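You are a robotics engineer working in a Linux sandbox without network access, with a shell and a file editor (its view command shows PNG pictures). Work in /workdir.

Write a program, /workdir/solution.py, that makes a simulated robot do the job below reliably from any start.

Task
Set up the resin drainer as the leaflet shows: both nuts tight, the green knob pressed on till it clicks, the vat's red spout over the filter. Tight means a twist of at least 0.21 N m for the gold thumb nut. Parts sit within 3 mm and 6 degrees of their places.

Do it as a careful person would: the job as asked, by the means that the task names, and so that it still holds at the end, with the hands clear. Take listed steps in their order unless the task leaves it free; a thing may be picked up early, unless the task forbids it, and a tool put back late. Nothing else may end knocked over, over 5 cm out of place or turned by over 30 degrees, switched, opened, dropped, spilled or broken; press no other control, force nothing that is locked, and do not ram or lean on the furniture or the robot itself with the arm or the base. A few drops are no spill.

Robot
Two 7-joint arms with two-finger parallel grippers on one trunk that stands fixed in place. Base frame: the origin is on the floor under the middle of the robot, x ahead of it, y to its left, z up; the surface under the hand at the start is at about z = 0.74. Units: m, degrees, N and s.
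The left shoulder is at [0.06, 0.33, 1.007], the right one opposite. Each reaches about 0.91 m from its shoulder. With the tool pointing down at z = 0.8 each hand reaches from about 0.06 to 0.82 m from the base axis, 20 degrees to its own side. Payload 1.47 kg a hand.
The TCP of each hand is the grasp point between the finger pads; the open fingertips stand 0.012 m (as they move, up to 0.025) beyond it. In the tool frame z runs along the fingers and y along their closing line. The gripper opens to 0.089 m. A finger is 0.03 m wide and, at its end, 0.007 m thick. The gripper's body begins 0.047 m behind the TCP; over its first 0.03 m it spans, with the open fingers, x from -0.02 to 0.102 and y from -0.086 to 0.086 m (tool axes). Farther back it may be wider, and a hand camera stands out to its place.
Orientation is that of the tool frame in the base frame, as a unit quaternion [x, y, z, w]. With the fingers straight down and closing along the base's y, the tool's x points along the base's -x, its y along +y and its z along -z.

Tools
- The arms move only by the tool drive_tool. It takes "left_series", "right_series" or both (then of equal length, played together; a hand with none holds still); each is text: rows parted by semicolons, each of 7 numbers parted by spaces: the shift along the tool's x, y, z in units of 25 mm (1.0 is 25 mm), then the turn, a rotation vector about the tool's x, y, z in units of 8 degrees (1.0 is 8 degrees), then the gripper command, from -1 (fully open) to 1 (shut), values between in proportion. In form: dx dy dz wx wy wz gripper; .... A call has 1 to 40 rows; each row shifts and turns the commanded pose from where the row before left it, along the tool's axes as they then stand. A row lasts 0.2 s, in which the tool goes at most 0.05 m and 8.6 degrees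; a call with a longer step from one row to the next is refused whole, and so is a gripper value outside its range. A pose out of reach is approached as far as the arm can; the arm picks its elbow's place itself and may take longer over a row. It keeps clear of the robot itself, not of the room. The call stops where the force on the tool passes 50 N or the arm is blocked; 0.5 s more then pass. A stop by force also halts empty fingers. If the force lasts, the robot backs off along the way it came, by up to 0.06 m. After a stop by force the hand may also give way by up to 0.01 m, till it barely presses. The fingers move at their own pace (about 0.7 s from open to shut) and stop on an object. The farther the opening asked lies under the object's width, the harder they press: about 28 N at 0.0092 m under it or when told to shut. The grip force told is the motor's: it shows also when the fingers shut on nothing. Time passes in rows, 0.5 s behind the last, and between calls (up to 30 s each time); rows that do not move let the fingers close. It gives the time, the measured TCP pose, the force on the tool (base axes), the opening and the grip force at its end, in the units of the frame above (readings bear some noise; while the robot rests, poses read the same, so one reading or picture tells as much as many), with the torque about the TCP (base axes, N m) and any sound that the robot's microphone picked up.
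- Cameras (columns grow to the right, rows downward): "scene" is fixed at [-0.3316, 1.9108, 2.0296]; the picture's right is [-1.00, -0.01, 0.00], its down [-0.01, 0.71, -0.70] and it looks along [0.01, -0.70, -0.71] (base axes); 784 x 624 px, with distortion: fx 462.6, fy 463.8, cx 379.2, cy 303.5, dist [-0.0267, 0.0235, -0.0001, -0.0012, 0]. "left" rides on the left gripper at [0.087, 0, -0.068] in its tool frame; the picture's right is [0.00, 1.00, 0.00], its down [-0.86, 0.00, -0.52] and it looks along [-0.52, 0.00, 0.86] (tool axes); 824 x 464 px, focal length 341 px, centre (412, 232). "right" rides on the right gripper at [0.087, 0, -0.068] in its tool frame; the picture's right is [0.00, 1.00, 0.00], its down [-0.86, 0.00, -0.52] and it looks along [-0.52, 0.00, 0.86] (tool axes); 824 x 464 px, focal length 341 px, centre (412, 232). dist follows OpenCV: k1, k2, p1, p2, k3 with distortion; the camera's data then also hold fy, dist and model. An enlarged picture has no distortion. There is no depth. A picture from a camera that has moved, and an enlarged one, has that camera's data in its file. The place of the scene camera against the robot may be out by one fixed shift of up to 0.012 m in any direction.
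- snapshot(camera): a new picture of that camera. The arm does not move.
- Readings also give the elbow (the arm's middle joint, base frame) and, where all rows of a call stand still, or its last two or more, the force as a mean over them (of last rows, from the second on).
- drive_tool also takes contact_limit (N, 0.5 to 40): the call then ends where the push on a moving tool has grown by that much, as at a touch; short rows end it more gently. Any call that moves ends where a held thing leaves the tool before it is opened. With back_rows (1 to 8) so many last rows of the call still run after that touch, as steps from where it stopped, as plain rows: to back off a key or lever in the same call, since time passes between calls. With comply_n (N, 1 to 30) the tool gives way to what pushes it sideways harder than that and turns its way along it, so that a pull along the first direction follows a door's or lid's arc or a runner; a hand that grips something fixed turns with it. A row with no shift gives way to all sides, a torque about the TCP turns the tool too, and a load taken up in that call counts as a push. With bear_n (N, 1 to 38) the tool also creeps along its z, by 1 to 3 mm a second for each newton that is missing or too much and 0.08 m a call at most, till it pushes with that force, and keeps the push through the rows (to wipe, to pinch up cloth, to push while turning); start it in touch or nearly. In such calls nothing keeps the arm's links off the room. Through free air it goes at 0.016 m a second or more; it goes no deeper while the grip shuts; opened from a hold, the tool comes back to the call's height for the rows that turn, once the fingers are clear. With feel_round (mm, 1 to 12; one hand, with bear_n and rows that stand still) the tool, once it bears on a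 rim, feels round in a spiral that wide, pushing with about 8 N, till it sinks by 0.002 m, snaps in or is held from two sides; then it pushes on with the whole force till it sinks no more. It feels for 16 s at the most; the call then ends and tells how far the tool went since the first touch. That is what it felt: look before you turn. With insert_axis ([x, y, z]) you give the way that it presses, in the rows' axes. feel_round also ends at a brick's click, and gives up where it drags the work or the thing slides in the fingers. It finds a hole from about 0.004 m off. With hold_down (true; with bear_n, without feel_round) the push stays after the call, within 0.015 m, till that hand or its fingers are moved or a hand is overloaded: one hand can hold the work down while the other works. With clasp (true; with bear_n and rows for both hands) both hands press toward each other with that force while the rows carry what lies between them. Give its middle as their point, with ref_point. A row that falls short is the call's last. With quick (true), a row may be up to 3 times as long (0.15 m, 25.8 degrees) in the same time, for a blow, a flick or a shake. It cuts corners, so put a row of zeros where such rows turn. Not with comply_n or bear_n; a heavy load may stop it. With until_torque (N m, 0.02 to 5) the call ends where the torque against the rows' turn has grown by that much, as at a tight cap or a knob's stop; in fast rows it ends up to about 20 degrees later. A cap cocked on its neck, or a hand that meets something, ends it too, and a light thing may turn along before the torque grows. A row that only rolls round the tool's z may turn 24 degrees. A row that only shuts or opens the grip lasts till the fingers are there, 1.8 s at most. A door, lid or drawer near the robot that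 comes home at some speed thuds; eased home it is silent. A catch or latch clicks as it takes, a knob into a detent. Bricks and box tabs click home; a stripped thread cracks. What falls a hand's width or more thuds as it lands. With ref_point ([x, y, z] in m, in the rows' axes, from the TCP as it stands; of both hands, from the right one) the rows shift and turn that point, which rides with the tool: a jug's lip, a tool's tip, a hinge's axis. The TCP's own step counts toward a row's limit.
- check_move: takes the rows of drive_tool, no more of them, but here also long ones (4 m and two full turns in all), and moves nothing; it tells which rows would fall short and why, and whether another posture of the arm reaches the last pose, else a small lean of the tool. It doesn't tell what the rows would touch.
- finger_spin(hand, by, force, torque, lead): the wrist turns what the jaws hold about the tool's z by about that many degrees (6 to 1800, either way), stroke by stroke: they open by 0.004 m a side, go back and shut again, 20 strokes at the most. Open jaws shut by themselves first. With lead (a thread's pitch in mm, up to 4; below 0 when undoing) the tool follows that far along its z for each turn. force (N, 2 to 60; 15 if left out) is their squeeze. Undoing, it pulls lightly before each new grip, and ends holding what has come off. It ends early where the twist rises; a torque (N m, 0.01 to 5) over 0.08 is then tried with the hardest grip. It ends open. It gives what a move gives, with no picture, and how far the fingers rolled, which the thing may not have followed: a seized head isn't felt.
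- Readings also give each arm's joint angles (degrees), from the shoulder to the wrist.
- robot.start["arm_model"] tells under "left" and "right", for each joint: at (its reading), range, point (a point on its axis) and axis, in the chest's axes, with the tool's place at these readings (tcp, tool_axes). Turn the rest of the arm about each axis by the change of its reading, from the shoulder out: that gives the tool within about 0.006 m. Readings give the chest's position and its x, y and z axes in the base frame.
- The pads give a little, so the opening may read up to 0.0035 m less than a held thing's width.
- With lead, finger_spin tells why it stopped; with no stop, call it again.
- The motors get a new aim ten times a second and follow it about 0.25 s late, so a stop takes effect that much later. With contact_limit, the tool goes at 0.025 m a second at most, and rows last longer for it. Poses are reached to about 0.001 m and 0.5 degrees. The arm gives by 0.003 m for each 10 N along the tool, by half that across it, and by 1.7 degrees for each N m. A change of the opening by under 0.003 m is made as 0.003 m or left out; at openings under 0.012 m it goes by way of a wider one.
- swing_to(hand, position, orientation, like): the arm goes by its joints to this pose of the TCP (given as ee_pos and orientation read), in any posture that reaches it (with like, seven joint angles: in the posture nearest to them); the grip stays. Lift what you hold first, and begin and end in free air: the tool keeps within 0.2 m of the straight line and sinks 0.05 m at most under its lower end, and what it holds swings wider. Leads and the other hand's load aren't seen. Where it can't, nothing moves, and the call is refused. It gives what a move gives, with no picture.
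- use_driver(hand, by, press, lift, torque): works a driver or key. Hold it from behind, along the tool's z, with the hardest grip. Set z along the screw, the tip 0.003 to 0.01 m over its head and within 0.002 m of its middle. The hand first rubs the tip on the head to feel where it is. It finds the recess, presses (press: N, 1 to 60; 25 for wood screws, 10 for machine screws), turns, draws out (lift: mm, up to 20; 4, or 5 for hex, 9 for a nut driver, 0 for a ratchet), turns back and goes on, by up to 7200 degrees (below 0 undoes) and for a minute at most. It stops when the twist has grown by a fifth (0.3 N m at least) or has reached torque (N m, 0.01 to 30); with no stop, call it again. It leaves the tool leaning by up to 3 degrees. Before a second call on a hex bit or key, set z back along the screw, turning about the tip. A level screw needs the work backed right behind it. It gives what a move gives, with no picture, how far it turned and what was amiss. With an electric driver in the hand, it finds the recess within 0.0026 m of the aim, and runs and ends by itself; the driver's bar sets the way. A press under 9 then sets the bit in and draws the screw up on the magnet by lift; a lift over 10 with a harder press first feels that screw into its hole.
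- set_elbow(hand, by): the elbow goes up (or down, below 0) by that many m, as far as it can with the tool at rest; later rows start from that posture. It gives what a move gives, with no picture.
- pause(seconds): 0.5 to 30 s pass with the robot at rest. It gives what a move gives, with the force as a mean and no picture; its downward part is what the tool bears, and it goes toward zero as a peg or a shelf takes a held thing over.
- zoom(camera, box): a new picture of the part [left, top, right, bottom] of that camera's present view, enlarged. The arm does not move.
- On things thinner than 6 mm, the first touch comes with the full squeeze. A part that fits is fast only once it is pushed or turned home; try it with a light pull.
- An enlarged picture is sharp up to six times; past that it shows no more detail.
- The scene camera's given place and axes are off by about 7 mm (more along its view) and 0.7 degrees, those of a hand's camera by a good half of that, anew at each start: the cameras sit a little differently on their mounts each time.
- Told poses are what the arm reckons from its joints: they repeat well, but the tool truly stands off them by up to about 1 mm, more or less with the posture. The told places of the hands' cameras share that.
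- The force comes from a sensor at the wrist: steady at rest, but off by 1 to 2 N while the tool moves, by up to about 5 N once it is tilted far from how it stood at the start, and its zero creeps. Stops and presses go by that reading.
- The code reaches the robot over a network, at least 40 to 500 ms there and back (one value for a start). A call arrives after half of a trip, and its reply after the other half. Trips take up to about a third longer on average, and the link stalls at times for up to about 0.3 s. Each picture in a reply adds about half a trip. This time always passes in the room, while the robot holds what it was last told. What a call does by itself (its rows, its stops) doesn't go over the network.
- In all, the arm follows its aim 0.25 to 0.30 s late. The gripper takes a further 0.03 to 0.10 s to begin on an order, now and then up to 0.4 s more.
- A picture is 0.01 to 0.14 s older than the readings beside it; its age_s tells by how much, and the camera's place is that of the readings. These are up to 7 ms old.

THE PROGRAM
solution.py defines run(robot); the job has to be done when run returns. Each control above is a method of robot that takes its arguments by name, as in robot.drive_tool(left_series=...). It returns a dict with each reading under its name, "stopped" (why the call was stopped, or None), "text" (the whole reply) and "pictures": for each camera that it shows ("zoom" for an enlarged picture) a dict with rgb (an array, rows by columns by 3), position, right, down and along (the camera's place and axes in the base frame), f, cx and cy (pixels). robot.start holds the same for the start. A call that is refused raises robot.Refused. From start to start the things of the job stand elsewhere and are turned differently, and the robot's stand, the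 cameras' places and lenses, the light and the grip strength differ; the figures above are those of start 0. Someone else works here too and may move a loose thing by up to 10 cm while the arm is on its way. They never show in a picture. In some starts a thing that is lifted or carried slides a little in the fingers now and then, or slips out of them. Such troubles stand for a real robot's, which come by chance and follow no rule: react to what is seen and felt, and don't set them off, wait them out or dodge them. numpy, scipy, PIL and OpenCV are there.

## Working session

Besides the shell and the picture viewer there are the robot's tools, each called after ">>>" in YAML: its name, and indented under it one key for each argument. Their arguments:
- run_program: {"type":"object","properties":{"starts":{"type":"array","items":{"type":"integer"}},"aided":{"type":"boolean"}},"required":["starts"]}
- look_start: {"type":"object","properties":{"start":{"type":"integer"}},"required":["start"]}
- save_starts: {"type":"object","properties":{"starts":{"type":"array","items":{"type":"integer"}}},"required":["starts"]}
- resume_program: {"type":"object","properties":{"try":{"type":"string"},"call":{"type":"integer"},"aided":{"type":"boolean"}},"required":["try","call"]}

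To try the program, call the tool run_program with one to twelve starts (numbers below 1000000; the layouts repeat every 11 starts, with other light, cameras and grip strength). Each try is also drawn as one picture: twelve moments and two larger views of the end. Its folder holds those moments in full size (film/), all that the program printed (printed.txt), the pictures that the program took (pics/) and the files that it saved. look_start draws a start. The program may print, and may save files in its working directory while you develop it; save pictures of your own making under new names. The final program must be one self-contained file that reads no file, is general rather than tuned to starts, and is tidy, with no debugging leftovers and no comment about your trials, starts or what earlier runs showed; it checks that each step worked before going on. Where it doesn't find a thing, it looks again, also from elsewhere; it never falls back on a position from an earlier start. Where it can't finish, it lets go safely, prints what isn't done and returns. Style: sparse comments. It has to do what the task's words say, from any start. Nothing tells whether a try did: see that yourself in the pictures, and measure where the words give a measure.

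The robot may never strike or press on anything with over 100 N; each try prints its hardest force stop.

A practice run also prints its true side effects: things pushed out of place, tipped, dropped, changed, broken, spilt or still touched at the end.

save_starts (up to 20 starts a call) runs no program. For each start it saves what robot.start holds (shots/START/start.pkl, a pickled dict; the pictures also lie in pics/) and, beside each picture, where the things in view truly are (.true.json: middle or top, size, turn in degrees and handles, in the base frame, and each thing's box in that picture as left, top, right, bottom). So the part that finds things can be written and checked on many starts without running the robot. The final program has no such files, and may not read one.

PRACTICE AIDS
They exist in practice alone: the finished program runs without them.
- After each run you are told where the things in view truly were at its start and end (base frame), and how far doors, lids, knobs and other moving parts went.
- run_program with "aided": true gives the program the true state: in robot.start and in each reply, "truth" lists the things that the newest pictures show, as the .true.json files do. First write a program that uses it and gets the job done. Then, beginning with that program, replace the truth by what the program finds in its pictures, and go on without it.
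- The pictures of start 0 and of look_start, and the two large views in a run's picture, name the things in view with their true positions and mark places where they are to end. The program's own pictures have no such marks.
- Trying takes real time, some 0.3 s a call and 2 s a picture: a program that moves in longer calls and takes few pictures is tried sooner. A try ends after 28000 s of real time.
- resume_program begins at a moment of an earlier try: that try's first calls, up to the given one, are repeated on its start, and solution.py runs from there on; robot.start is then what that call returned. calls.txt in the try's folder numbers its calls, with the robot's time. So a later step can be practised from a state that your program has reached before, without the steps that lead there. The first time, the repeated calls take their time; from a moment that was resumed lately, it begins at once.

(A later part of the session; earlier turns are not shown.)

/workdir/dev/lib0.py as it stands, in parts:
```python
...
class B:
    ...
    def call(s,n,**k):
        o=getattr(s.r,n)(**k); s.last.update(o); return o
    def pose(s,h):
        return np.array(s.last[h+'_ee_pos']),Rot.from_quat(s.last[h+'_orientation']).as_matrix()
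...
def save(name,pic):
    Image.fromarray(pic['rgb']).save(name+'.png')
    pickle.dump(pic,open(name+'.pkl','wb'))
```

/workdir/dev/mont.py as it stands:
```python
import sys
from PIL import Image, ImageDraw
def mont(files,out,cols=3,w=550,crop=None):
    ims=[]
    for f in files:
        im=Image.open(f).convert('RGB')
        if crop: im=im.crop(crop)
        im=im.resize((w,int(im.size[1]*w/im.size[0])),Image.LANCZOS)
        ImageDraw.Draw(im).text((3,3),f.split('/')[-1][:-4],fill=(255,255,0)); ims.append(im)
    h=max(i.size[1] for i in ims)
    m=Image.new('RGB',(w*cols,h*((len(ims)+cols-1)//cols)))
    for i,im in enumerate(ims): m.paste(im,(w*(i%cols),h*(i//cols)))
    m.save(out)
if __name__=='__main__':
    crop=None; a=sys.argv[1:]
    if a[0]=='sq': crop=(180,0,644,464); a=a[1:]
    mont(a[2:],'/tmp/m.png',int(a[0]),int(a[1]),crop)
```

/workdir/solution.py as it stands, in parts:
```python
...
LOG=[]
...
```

View /tmp/m.png

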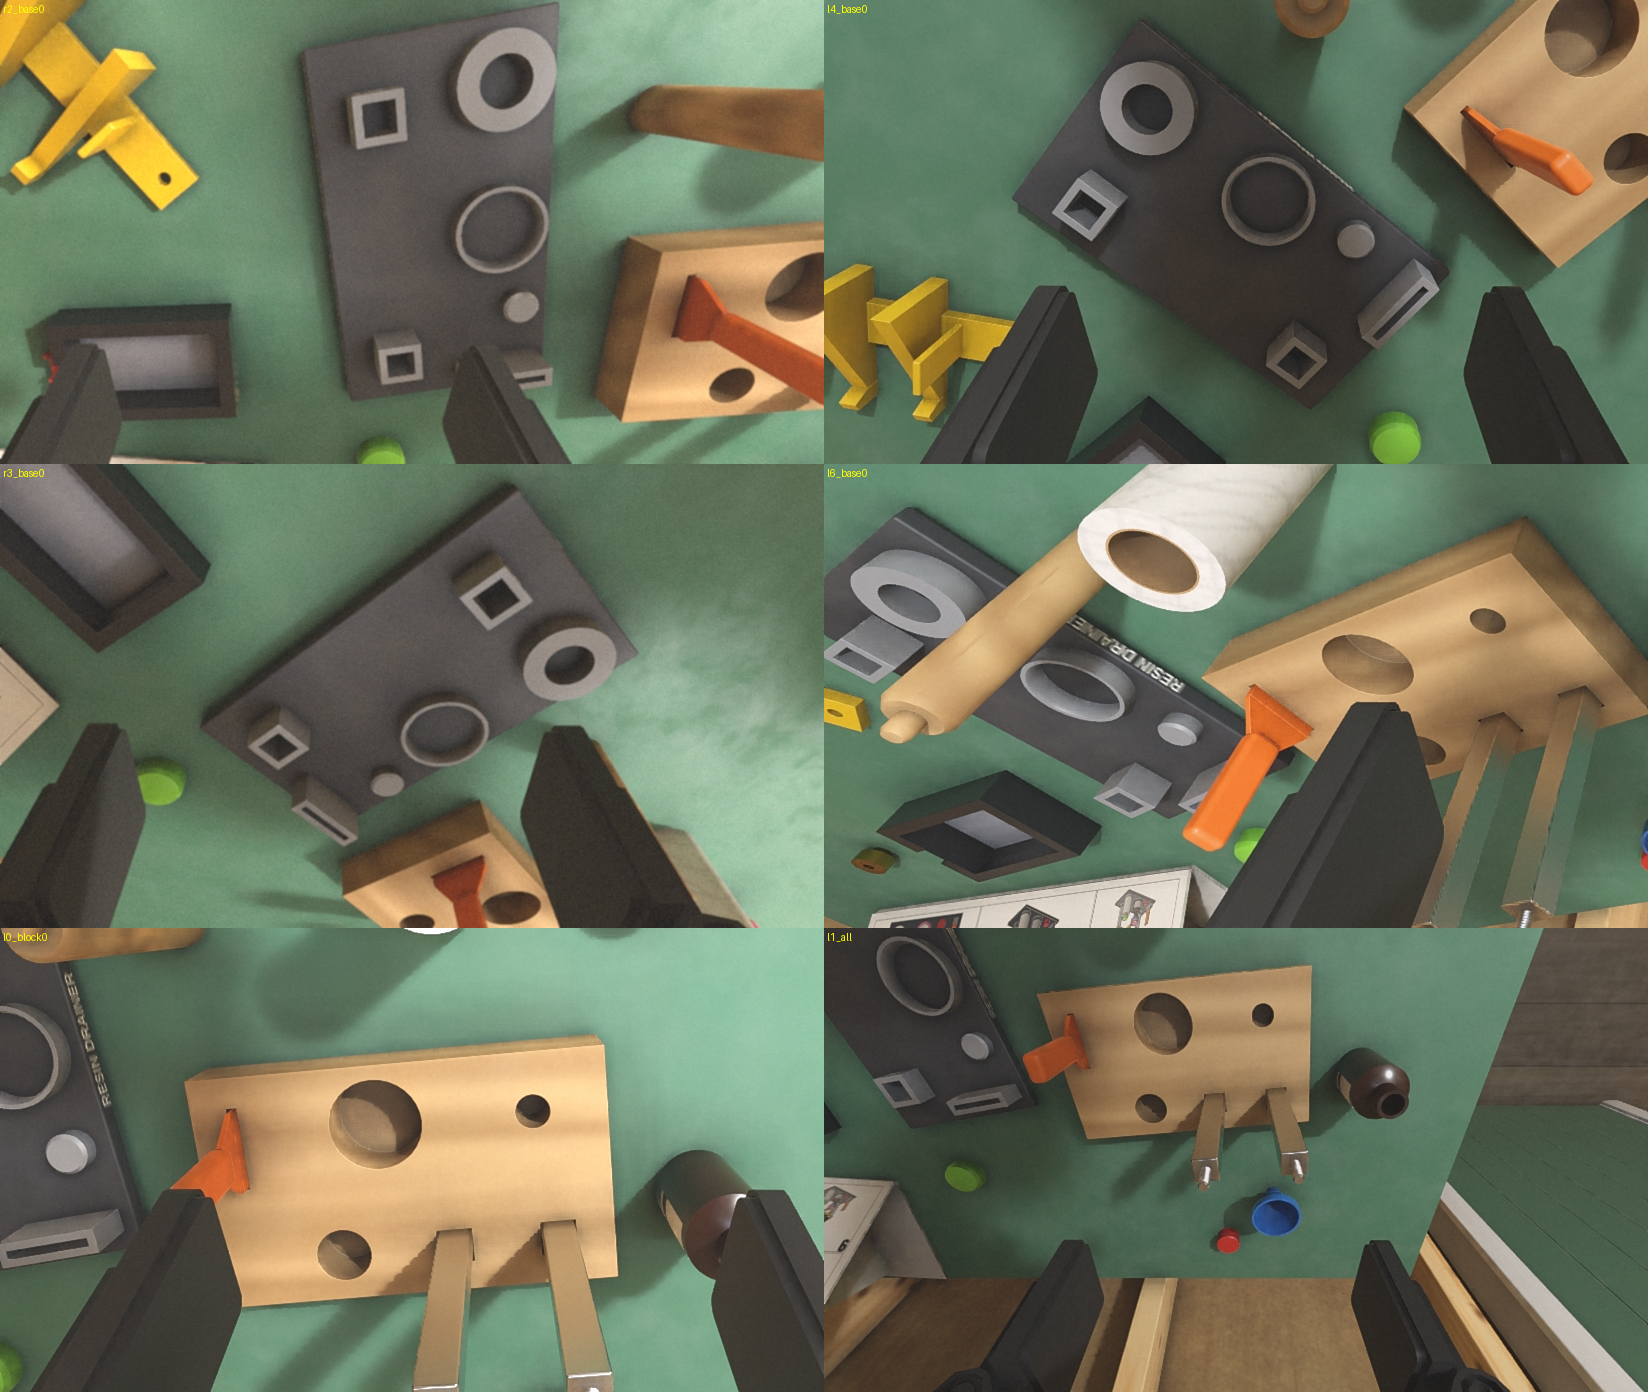

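```bash
cd /workdir; cat > dev/kin0.py <<'EOF'
import numpy as np, pickle
from scipy.spatial.transform import Rotation as Rot
np.set_printoptions(precision=3,suppress=True,linewidth=170)
st=pickle.load(open('shots/0/start.pkl','rb')); LOG=pickle.load(open('runs/004_start0/log.pkl','rb'))
def fk(h,q):
    m=st['arm_model'][h]; R=np.eye(3); t=np.array([0,0,1.007]); P=[];A=[]
    for i in range(7):
        a=np.array(m['axis'][i]);a/=np.linalg.norm(a); p=np.array(m['point'][i])
        P.append(R@p+t);A.append(R@a)
        Ri=Rot.from_rotvec(a*np.radians(q[i]-m['at'][i])).as_matrix()
        t=t+R@(p-Ri@p); R=R@Ri
    return R@np.array(m['tcp'])+t, R@np.array(m['tool_axes']).T, np.array(P),np.array(A)
def jac(h,q):
    p,R,P,A=fk(h,q); return p,R,np.vstack([np.cross(A,p-P).T,A.T])
def swivel(h,q):
    p,R,P,A=fk(h,q); u=P[4]-P[0];u/=np.linalg.norm(u); e=P[3]-P[0]; e-=u*(e@u); up=np.array([0,0,1.])-u*u[2]; up/=np.linalg.norm(up)
    return np.degrees(np.arctan2(np.cross(up,e)@u,up@e))
if __name__=='__main__':
  for h in ['left','right']:
    p,R,P,A=fk(h,np.zeros(7)); print(h,p,R,P,A,sep='\n')
  for L in LOG:
    h=L['h'];o=L['out'];q=o[h+'_joint angles']; p,R,P,A=fk(h,q)
    Rm=Rot.from_quat(o[h+'_orientation']).as_matrix()
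    qq=np.array(L['q0']); p0,R0=L['pose0']; p1=np.array(o[h+'_ee_pos']); rv=Rot.from_matrix(R0.T@Rm).as_rotvec()
    for s in np.linspace(0,1,200):
        pp,RR,J=jac(h,qq); e=np.r_[p0+(p1-p0)*s-pp,Rot.from_matrix(R0@Rot.from_rotvec(rv*s).as_matrix()@RR.T).as_rotvec()]
        qq=qq+np.degrees(np.linalg.pinv(J)@e)
    print(h[0],(p-o[h+'_ee_pos'])*1000,round(np.degrees(Rot.from_matrix(R.T@Rm).magnitude()),2),L['n'],np.round(qq-q),'swivel %.0f -> %.0f (minnorm %.0f)'%(swivel(h,L['q0']),swivel(h,q),swivel(h,qq)),o['clock'])
EOF
python3 dev/kin0.py
```

```text
left
[-0.041  0.33   1.889]
[[-1.  0.  0.]
 [-0. -1.  0.]
 [ 0.  0.  1.]]
[[ 0.06   0.33   1.007]
 [ 0.06   0.33   1.007]
 [ 0.06   0.33   1.3  ]
 [ 0.112  0.33   1.3  ]
 [ 0.035  0.33   1.642]
 [ 0.035  0.33   1.642]
 [-0.041  0.33   1.739]]
[[ 0.  0. -1.]
 [-0.  1.  0.]
 [-0.  0. -1.]
 [-0.  1. -0.]
 [-0. -0. -1.]
 [-0.  1. -0.]
 [-0. -0. -1.]]
right
[-0.041 -0.33   1.889]
[[-1. -0. -0.]
 [ 0. -1. -0.]
 [-0. -0.  1.]]
[[ 0.06  -0.33   1.007]
 [ 0.06  -0.33   1.007]
 [ 0.06  -0.33   1.3  ]
 [ 0.112 -0.33   1.3  ]
 [ 0.035 -0.33   1.642]
 [ 0.035 -0.33   1.642]
 [-0.041 -0.33   1.739]]
[[ 0.  0.  1.]
 [ 0.  1.  0.]
 [ 0. -0.  1.]
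 [ 0.  1.  0.]
 [-0. -0.  1.]
 [ 0.  1.  0.]
 [-0. -0.  1.]]
l [-0.213  0.011 -0.425] 0.08 7 [-19.  10.   8.   1.  10.  -6. -12.] swivel -7 -> -55 (minnorm -35) 2.1
r [ 0.349 -0.008 -0.417] 0.08 5 [ 0.  0. -0.  0.  0. -0. -0.] swivel 32 -> 41 (minnorm 40) 4.1
r [ 0.495 -0.159  0.35 ] 0.06 5 [-1.  1.  1.  0.  1. -1. -1.] swivel 41 -> 34 (minnorm 33) 11.6
r [0.324 0.23  0.328] 0.15 5 [ 0.  0. -0.  0.  0. -0. -0.] swivel 34 -> 31 (minnorm 31) 19.1
r [ 0.088 -0.276  0.068] 0.12 8 [-17.  60. -40.   5.  53. -50. -24.] swivel 31 -> 114 (minnorm 36) 27.8
r [-0.284 -0.325  0.146] 0.13 16 [ 0. -1.  1.  0. -1.  1.  0.] swivel 114 -> 107 (minnorm 108) 35.0
r [-0.079 -0.23  -0.068] 0.03 19 [-2.  3. -3. -0.  3. -3.  0.] swivel 107 -> 127 (minnorm 123) 44.2
r [ 0.2   -1.655  0.065] 0.13 7 [ 16. -34.   6.   1. -14.  34.  -2.] swivel 127 -> 99 (minnorm 135) 51.9
r [ 0.166 -0.044  0.305] 0.11 18 [-10.  19.  -6.   0.   9. -20.  -2.] swivel 99 -> 122 (minnorm 100) 61.4
r [-0.178 -0.111  0.211] 0.07 5 [-2.  2. -1.  0.  1. -3. -0.] swivel 122 -> 124 (minnorm 121) 67.9
r [-0.125  0.255  0.017] 0.16 7 [ 7. -4.  2. -1. -2.  6.  6.] swivel 124 -> 109 (minnorm 118) 70.3
l [ 0.401 -0.166 -0.227] 0.08 7 [-95.  72.  47.   1.  52.  -2. -39.] swivel -55 -> -45 (minnorm 33) 72.6
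l [ 0.232 -0.361  0.055] 0.05 3 [-0.  0. -0.  0.  0. -0. -0.] swivel -45 -> -46 (minnorm -46) 82.4
l [ 0.339  0.551 -0.103] 0.08 9 [ -8.  35. -39.   3.  42. -30. -13.] swivel -46 -> -106 (minnorm -50) 91.0
l [ 0.029  0.051 -0.147] 0.14 13 [ 0. -1.  1.  0. -1.  1.  0.] swivel -106 -> -92 (minnorm -93) 102.0
l [ 0.256 -0.062  0.087] 0.09 14 [ 1. -2.  4. -0. -4.  2.  1.] swivel -92 -> -92 (minnorm -97) 114.7
l [0.413 0.206 0.148] 0.03 9 [15. -8.  1. -1. -4. 14.  6.] swivel -92 -> -107 (minnorm -123) 122.9
l [0.116 0.282 0.286] 0.12 7 [ 7. -7.  4. -1. -4.  8.  4.] swivel -107 -> -103 (minnorm -114) 134.2
l [ 0.808 -0.35  -0.337] 0.13 8 [-20.  20. -20.   1.  19. -26.  -5.] swivel -103 -> -140 (minnorm -106) 135.8
```

```bash
cd /workdir; mkdir -p src; cat > src/a_math.py <<'EOF'
import cv2
import numpy as np
from scipy.ndimage import map_coordinates
from scipy.spatial.transform import Rotation

HANDS = ("left", "right")
X, Y, Z = np.eye(3)


class Trouble(Exception):
    """A step went wrong; the caller looks again and retries."""


# ---------------------------------------------------------------- frames

def spin(i, j, degrees):
    a = np.radians(np.asarray(degrees, float))
    m = np.zeros(a.shape + (4, 4))
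    m[...] = np.eye(4)
    m[..., i, i] = m[..., j, j] = np.cos(a)
    m[..., j, i] = np.sin(a)
    m[..., i, j] = -np.sin(a)
    return m


def rot_x(degrees):
    return spin(1, 2, degrees)


def rot_y(degrees):
    return spin(2, 0, degrees)


def rot_z(degrees):
    return spin(0, 1, degrees)


def shift(x=0.0, y=0.0, z=0.0):
    x, y, z = np.broadcast_arrays(x, y, z)
    m = np.zeros(x.shape + (4, 4))
    m[...] = np.eye(4)
    m[..., 0, 3], m[..., 1, 3], m[..., 2, 3] = x, y, z
    return m


def frame(position, axes):
    m = np.eye(4)
    m[:3, :3], m[:3, 3] = axes, position
    return m


def twist(v):
    return frame(v[:3], Rotation.from_rotvec(v[3:]).as_matrix())


def inverse(m):
    return np.linalg.inv(m)


def apply(m, points):
    return points @ np.swapaxes(m[..., :3, :3], -1, -2) + m[..., None, :3, 3]


def unit(v):
    return v / np.maximum(np.linalg.norm(v, axis=-1, keepdims=True), 1e-12)


def wrap(degrees, period=360.0):
    return (degrees + period / 2) % period - period / 2


def heading(m):
    return np.degrees(np.arctan2(m[1, 0], m[0, 0]))


def lean(m):
    return np.degrees(np.arccos(np.clip(m[2, 2], -1, 1)))


def turn_between(a, b):
    return Rotation.from_matrix(a[:3, :3].T @ b[:3, :3]).as_rotvec()


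def apart(a, b):
    return np.linalg.norm(a[:3, 3] - b[:3, 3])


def blend(a, b, s):
    turned = a[:3, :3] @ Rotation.from_rotvec(turn_between(a, b) * s).as_matrix()
    return frame(a[:3, 3] * (1 - s) + b[:3, 3] * s, turned)


def hand_down(yaw=0.0, pitch=0.0):
    """Tool pointing down, its camera facing toward yaw; pitch lifts the fingers that way."""
    return rot_z(yaw) @ rot_y(180.0 - np.asarray(pitch, float))


EOF
cat > src/b_kin.py <<'EOF'
# ---------------------------------------------------------------- arm kinematics

class Chain:
    """A Z-Y-Z shoulder, an offset elbow and an offset wrist, measured from the arm model."""

    def __init__(self, model, chest):
        move, points, axes = chest, [], []
        for point, axis, at in zip(model["point"], model["axis"], model["at"]):
            point, axis = np.array(point), unit(np.array(axis))
            points.append(apply(move, point[None])[0])
            axes.append(move[:3, :3] @ axis)
            turn = Rotation.from_rotvec(-np.radians(at) * axis).as_matrix()
            move = move @ frame(point - turn @ point, turn)
        tcp = apply(move, np.array([model["tcp"]]))[0]
        flat = np.array([1.0, 0.0, 1.0])
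        self.shoulder = points[0]
        self.upper = (points[3] - points[0]) * flat
        self.fore = (points[5] - points[3]) * flat
        self.hand = (tcp - points[5]) * flat
        self.sign = np.sign(np.sum(axes, axis=1))
        self.low, self.high = np.array(model["range"]).T

    def links(self, q):
        """Frames of upper arm, forearm, wrist and tool."""
        q = np.moveaxis(np.asarray(q, float) * self.sign, -1, 0)
        upper = shift(*self.shoulder) @ rot_z(q[0]) @ rot_y(q[1]) @ rot_z(q[2])
        fore = upper @ shift(*self.upper) @ rot_y(q[3])
        wrist = fore @ shift(*self.fore) @ rot_z(q[4]) @ rot_y(q[5])
        return upper, fore, wrist, wrist @ shift(*self.hand) @ rot_z(q[6] + 180.0)

    def tool(self, q):
        return self.links(q)[3]

    def room(self, q):
        return np.minimum(q - self.low, self.high - q).min(axis=-1)

    def solve(self, poses, step=6.0, margin=8.0):
        """All postures for the poses, by a sweep of the last joint: (pose index, joints)."""
        rolls = np.arange(self.low[6] + margin, self.high[6] - margin, step)
        index, roll = (a.ravel() for a in np.meshgrid(np.arange(len(poses)), rolls, indexing="ij"))
        wrist = (poses[index] @ rot_z(-roll - 180.0) @ shift(*-self.hand))[:, :3]
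        line = wrist[:, :, 3] - self.shoulder
        a, b = np.linalg.norm(self.upper), np.linalg.norm(self.fore)
        bend = ((line ** 2).sum(1) - a * a - b * b) / (2 * a * b)
        index, roll, wrist, line, bend = (v[np.abs(bend) < 0.998] for v in (index, roll, wrist, line, bend))
        elbow = np.degrees(np.arccos(bend) + np.arctan2(self.upper[0], self.upper[2])
                           - np.arctan2(self.fore[0], self.fore[2]))
        bent = rot_y(elbow)[:, :3, :3]
        v, n, hinge = unit(self.upper + bent @ self.fore), unit(line), wrist[:, :, 1]
        w = np.cross(Y, v)
        along = (n * hinge).sum(1)
        e1 = unit(hinge - n * along[:, None])
        cos = -(bent[:, :, 2] * v).sum(1) * along / ((bent[:, :, 2] * w).sum(1) * (e1 * hinge).sum(1) + 1e-12)
        found = []
        for side in (1, -1):
            m = e1 * cos[:, None] + side * np.cross(n, e1) * np.sqrt(np.maximum(1 - cos ** 2, 0))[:, None]
            upper = np.stack([n, m, np.cross(n, m)], 2) @ np.stack([v, w, np.cross(v, w)], 1)
            rest = np.swapaxes(upper @ bent, 1, 2) @ wrist[:, :, :3]
            for s in (1, -1):
                q = np.stack([np.arctan2(s * upper[:, 1, 2], s * upper[:, 0, 2]),
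                              s * np.arccos(np.clip(upper[:, 2, 2], -1, 1)),
                              np.arctan2(s * upper[:, 2, 1], -s * upper[:, 2, 0]), np.radians(elbow),
                              np.arctan2(-rest[:, 0, 1], rest[:, 1, 1]),
                              np.arctan2(-rest[:, 2, 0], rest[:, 2, 2]), np.radians(roll)], 1)
                q = np.degrees(q) * self.sign
                good = (np.abs(cos) <= 1) & (self.room(q) >= margin)
                found.append((index[good], q[good]))
        return np.concatenate([f[0] for f in found]), np.concatenate([f[1] for f in found])

    def follow(self, q, poses, rounds=4):
        """Least joint motion to nearby poses, as the arm does it: (joints, what is left in m)."""
        q = np.array(q, float)
        for k in range(rounds + 1):
            upper, fore, wrist, tool = self.links(q)
            error = np.concatenate([poses[:, :3, 3] - tool[:, :3, 3], 0.5 * np.cross(
                tool[:, :3, :3], poses[:, :3, :3], axis=1).sum(2)], 1)
            if k == rounds:
                return q, np.linalg.norm(error * [1, 1, 1, 0.2, 0.2, 0.2], axis=1)
            second = rot_z(q[:, 0] * self.sign[0])
            axes = np.stack([m[:, :3, i] for m, i in (
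                (second, 2), (second, 1), (upper, 2), (fore, 1), (fore, 2), (wrist, 1), (wrist, 2))], 1)
            points = np.stack([m[:, :3, 3] for m in (upper, upper, upper, fore, wrist, wrist, tool)], 1)
            jt = np.concatenate([np.cross(axes, tool[:, None, :3, 3] - points), axes], 2)
            step = jt @ np.linalg.solve(np.swapaxes(jt, 1, 2) @ jt + 2e-5 * np.eye(6), error[..., None])
            q += np.degrees(np.clip(step[..., 0], -0.3, 0.3)) * self.sign


EOF
cat src/a_math.py src/b_kin.py > /tmp/k.py; cat >> /tmp/k.py <<'EOF'
import pickle,time
np.set_printoptions(precision=4,suppress=True,linewidth=170)
st=pickle.load(open('shots/0/start.pkl','rb'))
for h in HANDS:
    c=Chain(st['arm_model'][h],frame(st['chest position'],np.array(st['chest axes']).T))
    print(c.shoulder,c.upper,c.fore,c.hand,c.sign, c.tool(st[h+'_joint angles'])[:3,3], st[h+'_ee_pos'])
    P=shift(0.55,c.shoulder[1]*0.5,0.9)@hand_down(np.arange(-180,180,10.))
    t=time.time(); i,q=c.solve(P); print(len(i),time.time()-t,np.abs(c.tool(q)-P[i]).max(),np.bincount(i))
    q2,e=c.follow(q,shift(0,0,-0.03)@P[i]); print(np.percentile(e,[50,90,100]),time.time()-t)
EOF
python3 /tmp/k.py
cat dev/lib0.py src/a_math.py src/b_kin.py > solution.py; cat >> solution.py <<'EOF'
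def run(robot):
    b=B(robot); st=robot.start; F=open('log.txt','w'); np.set_printoptions(precision=1,suppress=True,linewidth=170)
    C={h:Chain(st['arm_model'][h],frame(st['chest position'],np.array(st['chest axes']).T)) for h in HANDS}
    def swing(h,P):
        i,q=C[h].solve(P[None],margin=15); q0=np.array(b.last[h+'_joint angles'])
        el=C[h].links(q)[1][:,2,3]
        k=np.argmin(np.abs(q-q0).max(1)+0.3*np.abs(q-q0).sum(1)-300*el); t=b.last['clock']; t0=time.time()
        try:
            o=b.call('swing_to',hand=h,position=P[:3,3].tolist(),orientation=Rotation.from_matrix(P[:3,:3]).as_quat().tolist(),like=q[k].tolist())
        except robot.Refused as e:
            print('REF',e,file=F); return
        print(h,q[k]-q0,np.array(o[h+'_joint angles'])-q[k],(np.array(o[h+'_ee_pos'])-P[:3,3])*1000,o['stopped'],round(o['clock']-t,1),round(time.time()-t0,1),o['text'][:60].split('\n')[0],file=F)
    def shot(h,tag,box=None):
        pic=(robot.zoom(camera=h,box=box)['pictures']['zoom'] if box else robot.snapshot(camera=h)['pictures'][h])
        pic['poses']={k:b.pose(k) for k in HANDS}; pic['q']={k:b.last[k+'_joint angles'] for k in HANDS}; pic['open']=b.last['left_opening']; save(tag,pic)
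    swing('left',shift(0.45,0.15,1.05)@hand_down(90))
    swing('right',shift(0.45,-0.22,1.2)@hand_down(90,55))
    shot('right','g_wide')
    for g in [-1,-0.3,0.4,1]:
        o=b.call('drive_tool',left_series='0 0 0 0 0 0 %f'%g); print(g,o['left_opening'],o['left_grasp_force'],file=F)
        shot('right','gx%d'%(g*10),[262,150,562,320]); shot('left','own%d'%(g*10))
    o=b.call('drive_tool',left_series='0 0 0 0 0 0 -1')
    swing('left',shift(0.45,0.15,1.05)@hand_down(0))
    shot('right','g_wide2'); shot('right','gy',[262,150,562,320])
    swing('right',shift(0.3,-0.35,1.2)@hand_down(70,55))
    shot('right','arm1')
    swing('left',shift(0.85,0.2,1.0)@hand_down(-10,50))
    shot('right','arm2')
    swing('right',shift(0.6,-0.35,1.3)@hand_down(110,35))
    shot('right','arm3')
    o=robot.zoom(camera='scene',box=[130,0,400,215]); save('scene',o['pictures']['zoom'])
    F.close()
EOF
```

```text
[0.0597 0.3301 1.0069] [0.0525 0.     0.293 ] [-0.0776 -0.      0.3425] [-0.0758  0.      0.2468] [-1.  1. -1.  1. -1.  1. -1.] [0.4181 0.1988 1.0202] [0.4182, 0.1988, 1.0204]
1412 0.0035638809204101562 9.219014440731144e-13 [34 34 44 40 40 46 40 40 46 40 40 44 36 32 38 33 34 39 32 32 36 36 40 46 40 40 46 40 40 46 40 38 42 37 39 42]
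[0. 0. 0.] 0.017850637435913086
[ 0.0599 -0.3299  1.0069] [0.0525 0.     0.2929] [-0.0775 -0.      0.3425] [-0.076  -0.      0.2468] [1. 1. 1. 1. 1. 1. 1.] [ 0.4159 -0.2027  1.089 ] [0.4161, -0.202, 1.0896]
1413 0.003046274185180664 9.218736884974987e-13 [32 36 43 38 36 43 39 40 46 40 40 46 40 40 46 38 34 38 32 33 39 34 32 38 34 38 46 40 40 46 40 40 46 40 38 42]
[0. 0. 0.] 0.016353845596313477
```

>>> run_program:
  starts: [0]

```text
start 0: the program crashed; ended at 32 s after 23 calls; force stops 0; side effects: none; picture: runs/005_start0/film.png
truly, at the start (base frame, m): drainer base middle [0.581, -0.031, 0.761], turned -170.0 degrees; square post middle [0.686, 0.344, 0.837], turned -85.0 degrees; square post middle [0.692, 0.279, 0.837], turned -85.0 degrees; small brown bottle middle [0.667, 0.438, 0.79], turned 94.0 degrees; blue funnel middle [0.833, 0.351, 0.767], turned -92.0 degrees; pink filter middle [0.45, 0.399, 0.759], turned -104.0 degrees; yellow cradle middle [0.48, -0.299, 0.769], turned 39.0 degrees; small black vat middle [0.694, -0.259, 0.754], turned 3.0 degrees; orange scraper middle [0.628, 0.15, 0.808], turned -85.0 degrees; red bottle top middle [0.914, 0.29, 0.749], turned 10.0 degrees; wooden spindle middle [0.493, 0.109, 0.812], turned 172.0 degrees; short paper roll middle [0.468, 0.274, 0.795], turned -84.0 degrees; gold thumb nut middle [0.704, -0.437, 0.747], turned 164.0 degrees; gold thumb nut middle [0.614, -0.451, 0.747], turned -177.0 degrees; green knob middle [0.803, -0.052, 0.749], turned 52.0 degrees; wooden parts block middle [0.649, 0.25, 0.757], turned -85.0 degrees
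truly, at the end (base frame, m): drainer base middle [0.581, -0.031, 0.761], turned -170.0 degrees; square post middle [0.686, 0.344, 0.837], turned -85.0 degrees; square post middle [0.692, 0.279, 0.837], turned -85.0 degrees; small brown bottle middle [0.667, 0.438, 0.79], turned 94.0 degrees; blue funnel middle [0.833, 0.351, 0.767], turned -92.0 degrees; pink filter middle [0.45, 0.399, 0.759], turned -104.0 degrees; yellow cradle middle [0.48, -0.299, 0.769], turned 39.0 degrees; small black vat middle [0.694, -0.259, 0.754], turned 3.0 degrees; orange scraper middle [0.628, 0.15, 0.808], turned -85.0 degrees; red bottle top middle [0.914, 0.29, 0.749], turned 10.0 degrees; wooden spindle middle [0.493, 0.109, 0.812], turned 172.0 degrees; short paper roll middle [0.468, 0.274, 0.795], turned -84.0 degrees; green knob middle [0.803, -0.052, 0.749], turned 52.0 degrees; wooden parts block middle [0.649, 0.25, 0.757], turned -85.0 degrees
Traceback (most recent call last):
  File "solution.py", line 242, in run
    swing('right',shift(0.6,-0.35,1.3)@hand_down(110,35))
    ~~~~~^^^^^^^^^^^^^^^^^^^^^^^^^^^^^^^^^^^^^^^^^^^^^^^^
  File "solution.py", line 220, in swing
    k=np.argmin(np.abs(q-q0).max(1)+0.3*np.abs(q-q0).sum(1)-300*el); t=b.last['clock']; t0=time.time()
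ValueError: attempt to get argmin of an empty sequence
```

```bash
cd /workdir/runs/005_start0; cat log.txt; cat calls.txt | tr '\n' ';'; python3 ../../dev/mont.py 3 600 g_wide.png gx-10.png gx-3.png gx4.png gx10.png gy.png g_wide2.png arm1.png arm2.png own-10.png own4.png own10.png
```

```text
left [  9.5   9.1  -5.2 -13.3   1.7   4.2  92.9] [-2.1  0.2  1.9 -0.2  0.3  0.2 -0.2] [0.5 0.  0.3] None 2.7 1.6 clock: 2.7
right [-44.3  10.4   5.3  -5.   63.5   0.7 225.6] [ 1.4 -0.5 -0.9  0.1 -0.8 -0.5  0.4] [-0.2  0.  -0.3] None 5.5 3.5 clock: 8.2
-1 0.0888 0.1
-0.3 0.058 0.1
0.4 0.0268 0.1
1 0.0 22.3
left [  2.1  -0.2  -1.9   0.1  -0.3  -0.2 -89.7] [ 3.3 -0.4 -2.9  0.1 -0.7 -0.   0.5] [ 0.1 -0.5  0. ] None 2.8 1.9 clock: 24.7
right [-30.  -32.7   7.5  19.2 -12.8   4.9  11.7] [-1.5  0.6  0.7 -0.   0.8  0.5 -0.9] [-0.3  0.   0. ] None 3.3 1.5 clock: 28.0
left [-58.4  52.5  44.9 -35.9 -29.9 -62.   -6.6] [-0.6  0.2  0.9 -0.1 -1.7  0.3  1.3] [ 0.  -0.6  0. ] None 2.9 1.9 clock: 30.9
1 2.7 s swing_to;2 8.2 s swing_to;3 8.6 s snapshot;4 10.1 s drive_tool;5 10.4 s zoom;6 11.2 s snapshot;7 13.1 s drive_tool;8 13.5 s zoom;9 14.2 s snapshot;10 15.9 s drive_tool;11 16.3 s zoom;12 17.0 s snapshot;13 18.7 s drive_tool;14 19.0 s zoom;15 19.8 s snapshot;16 21.9 s drive_tool;17 24.7 s swing_to;18 25.1 s snapshot;19 25.8 s zoom;20 28.0 s swing_to;21 28.3 s snapshot;22 30.9 s swing_to;23 31.3 s snapshot;
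```

View /tmp/m.png

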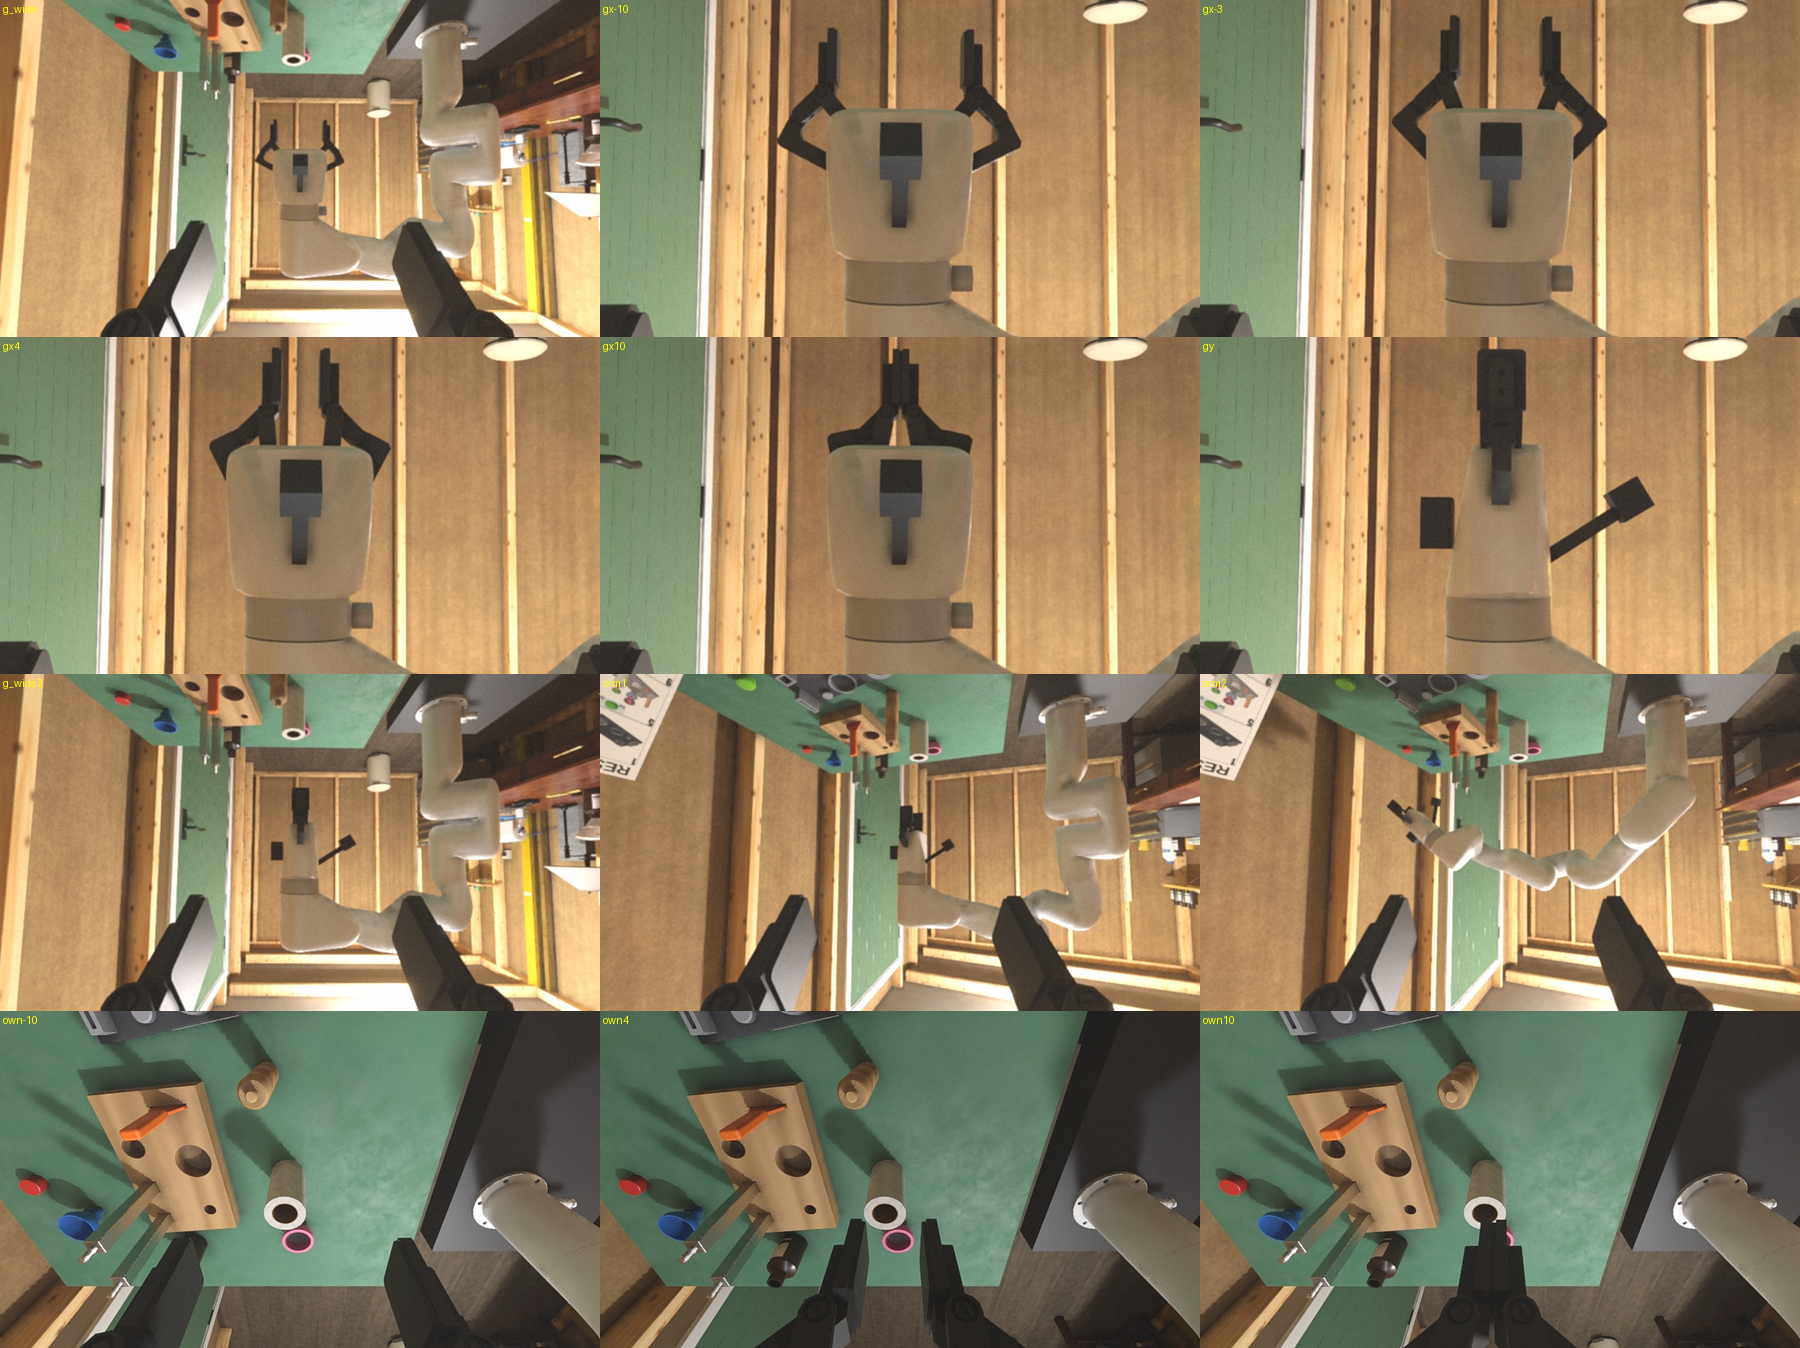

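```bash
cd /workdir; cat > dev/rect.py <<'EOF'
import sys,pickle; sys.path.insert(0,'/workdir/dev')
exec(open('/workdir/src/a_math.py').read()); exec(open('/workdir/src/b_kin.py').read())
def proj(pic,P):
    d=P-pic['position']; z=d@pic['along']
    return pic['cx']+pic['f']*(d@pic['right'])/z, pic['cy']+pic['f']*(d@pic['down'])/z
def rect(pic,T,ax,r0,r1,res,off=0,grid=0.01,lab=2):
    a=np.arange(r0[0],r0[1],res); b=np.arange(r1[0],r1[1],res); A,Bb=np.meshgrid(a,b)
    P=np.full(A.shape+(3,),float(off)); P[...,ax[0]]=A; P[...,ax[1]]=Bb
    u,v=proj(pic,apply(T,P.reshape(-1,3)))
    im=cv2.remap(pic['rgb'],u.reshape(A.shape).astype('f4')-.5,v.reshape(A.shape).astype('f4')-.5,cv2.INTER_CUBIC)
    ov=im.copy()
    for k in range(int(np.ceil(r0[0]/grid)),int(r0[1]/grid)+1):
        x=int(round((k*grid-r0[0])/res)); cv2.line(ov,(x,0),(x,im.shape[0]),(0,255,255),1)
        if k%lab==0: cv2.putText(im,str(round(k*grid*1000)),(x-8,10),0,0.35,(255,255,255),1)
    for k in range(int(np.ceil(r1[0]/grid)),int(r1[1]/grid)+1):
        y=int(round((k*grid-r1[0])/res)); cv2.line(ov,(0,y),(im.shape[1],y),(0,255,255),1)
        if k%lab==0: cv2.putText(im,str(round(k*grid*1000)),(0,y+4),0,0.35,(255,255,255),1)
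    return cv2.addWeighted(im,0.78,ov,0.22,0)
def savei(n,im): cv2.imwrite(n,im[...,::-1])
EOF
cat > /tmp/r.py <<'EOF'
exec(open('/workdir/dev/rect.py').read())
ims=[]
for n,ax in [('gx-10',(1,2)),('gx-3',(1,2)),('gx4',(1,2)),('gy',(0,2))]:
    p=pickle.load(open(f'runs/005_start0/{n}.pkl','rb')); T=frame(*p['poses']['left'])
    ims.append(rect(p,T,ax,(-0.1,0.11),(-0.17,0.04),0.00045))
savei('/tmp/m.png',np.hstack(ims))
EOF
python3 /tmp/r.py
```

```text
(no output)
```

View /tmp/m.png

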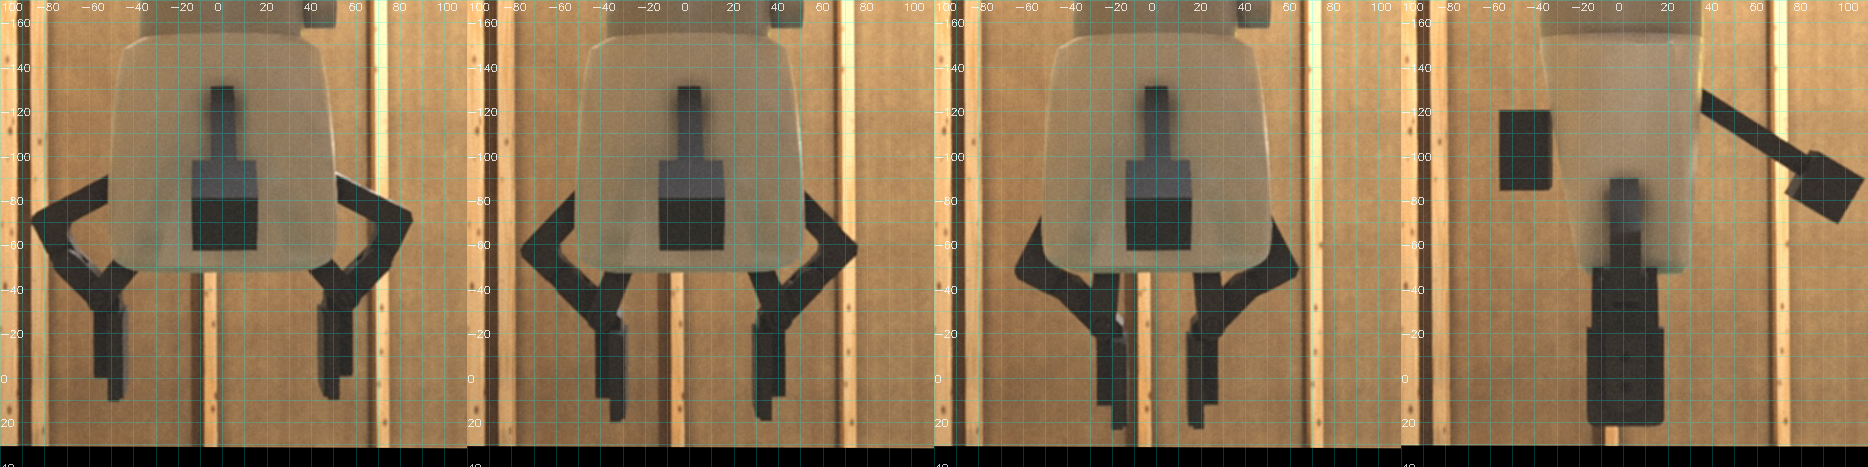

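```bash
cd /workdir; cat > /tmp/r.py <<'EOF'
exec(open('/workdir/dev/rect.py').read())
ims=[]
for s in [0,1,2,3,4,5,6,7,8,9,10,12]:
    st=pickle.load(open(f'shots/{s}/start.pkl','rb'))
    a=rect(st['pictures']['right'],np.eye(4),(1,0),(-0.95,0.0),(0.1,1.2),0.0032,0.74,0.1,2)
    b=rect(st['pictures']['left'],np.eye(4),(1,0),(0.0,0.9),(0.1,1.2),0.0032,0.74,0.1,2)
    ims.append(np.hstack([a,b]))
savei('/tmp/m.png',np.vstack([np.hstack(ims[i:i+3]) for i in range(0,12,3)]))
EOF
python3 /tmp/r.py
```

```text
(no output)
```

View /tmp/m.png

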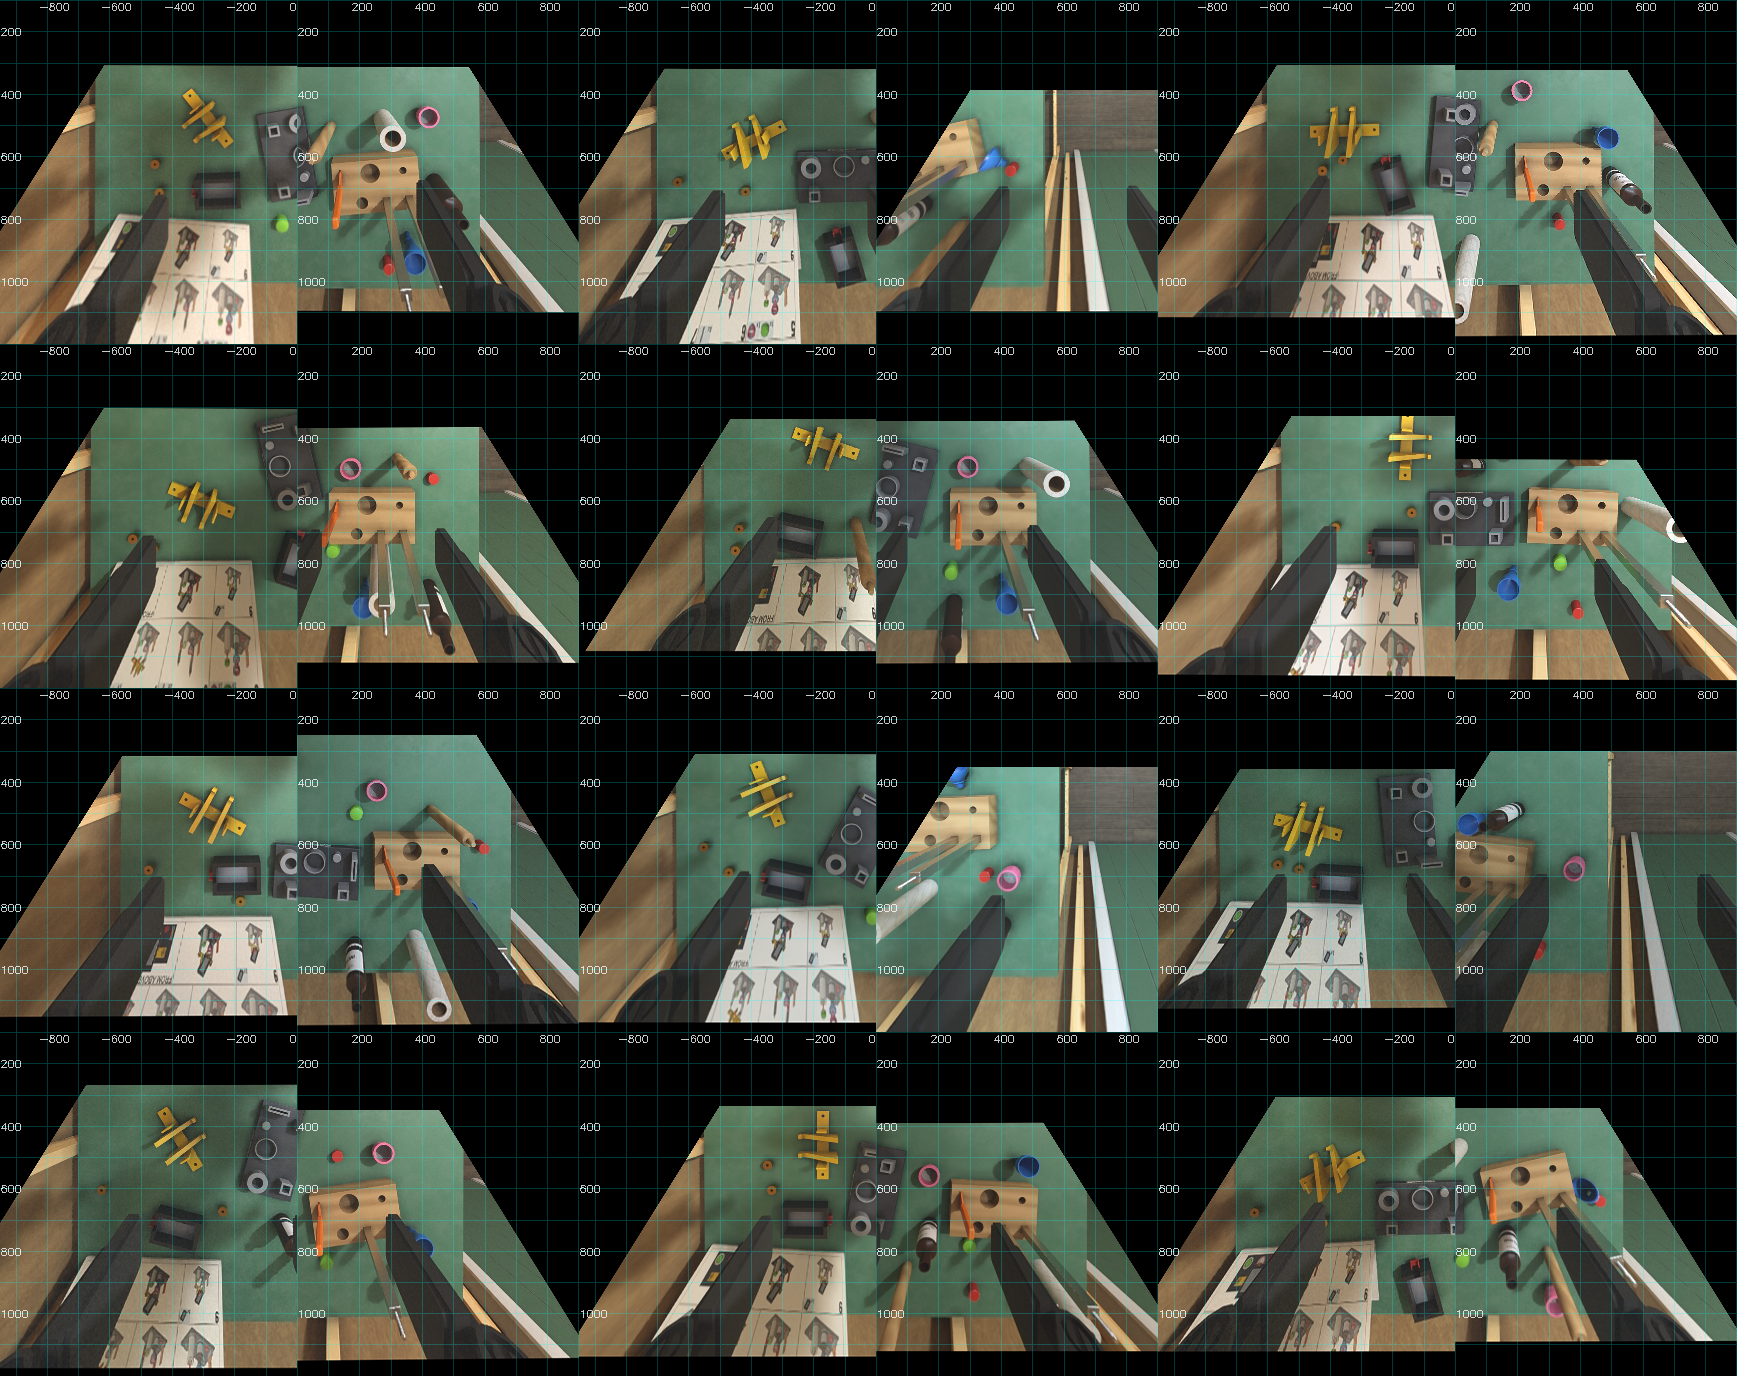

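```bash
cd /workdir; cat > /tmp/r.py <<'EOF'
exec(open('/workdir/dev/rect.py').read())
L=lambda n: pickle.load(open(f'runs/004_start0/{n}.pkl','rb'))
B=shift(0.581,-0.031,0.74)@rot_z(-170); K=shift(0.649,0.25,0.74)@rot_z(-85); C=shift(0.48,-0.299,0.74)@rot_z(39);V=shift(0.694,-0.259,0.74)@rot_z(3)
r=0.00045
a=[rect(L('l4_base0'),B,(0,1),(-.15,.15),(-.09,.09),r,0.03),rect(L('r0_base0'),B,(0,1),(-.15,.15),(-.09,.09),r,0.03),rect(L('r0_vat0'),V,(1,0),(-.09,.09),(-.09,.09),r,0.028)]
b=[rect(L('l0_block0'),K,(0,1),(-.15,.15),(-.09,.09),r,0.034),rect(L('r0_cradle0'),C,(0,1),(-.15,.15),(-.09,.09),r,0.008),rect(L('r6_cradle0'),C,(1,2),(-.09,.09),(-.05,.13),r,0.036)]
H=min(i.shape[0] for i in a+b)
savei('/tmp/m.png',np.vstack([np.hstack([i[:H] for i in a]),np.hstack([i[:H] for i in b])]))
EOF
python3 /tmp/r.py
```

```text
(no output)
```

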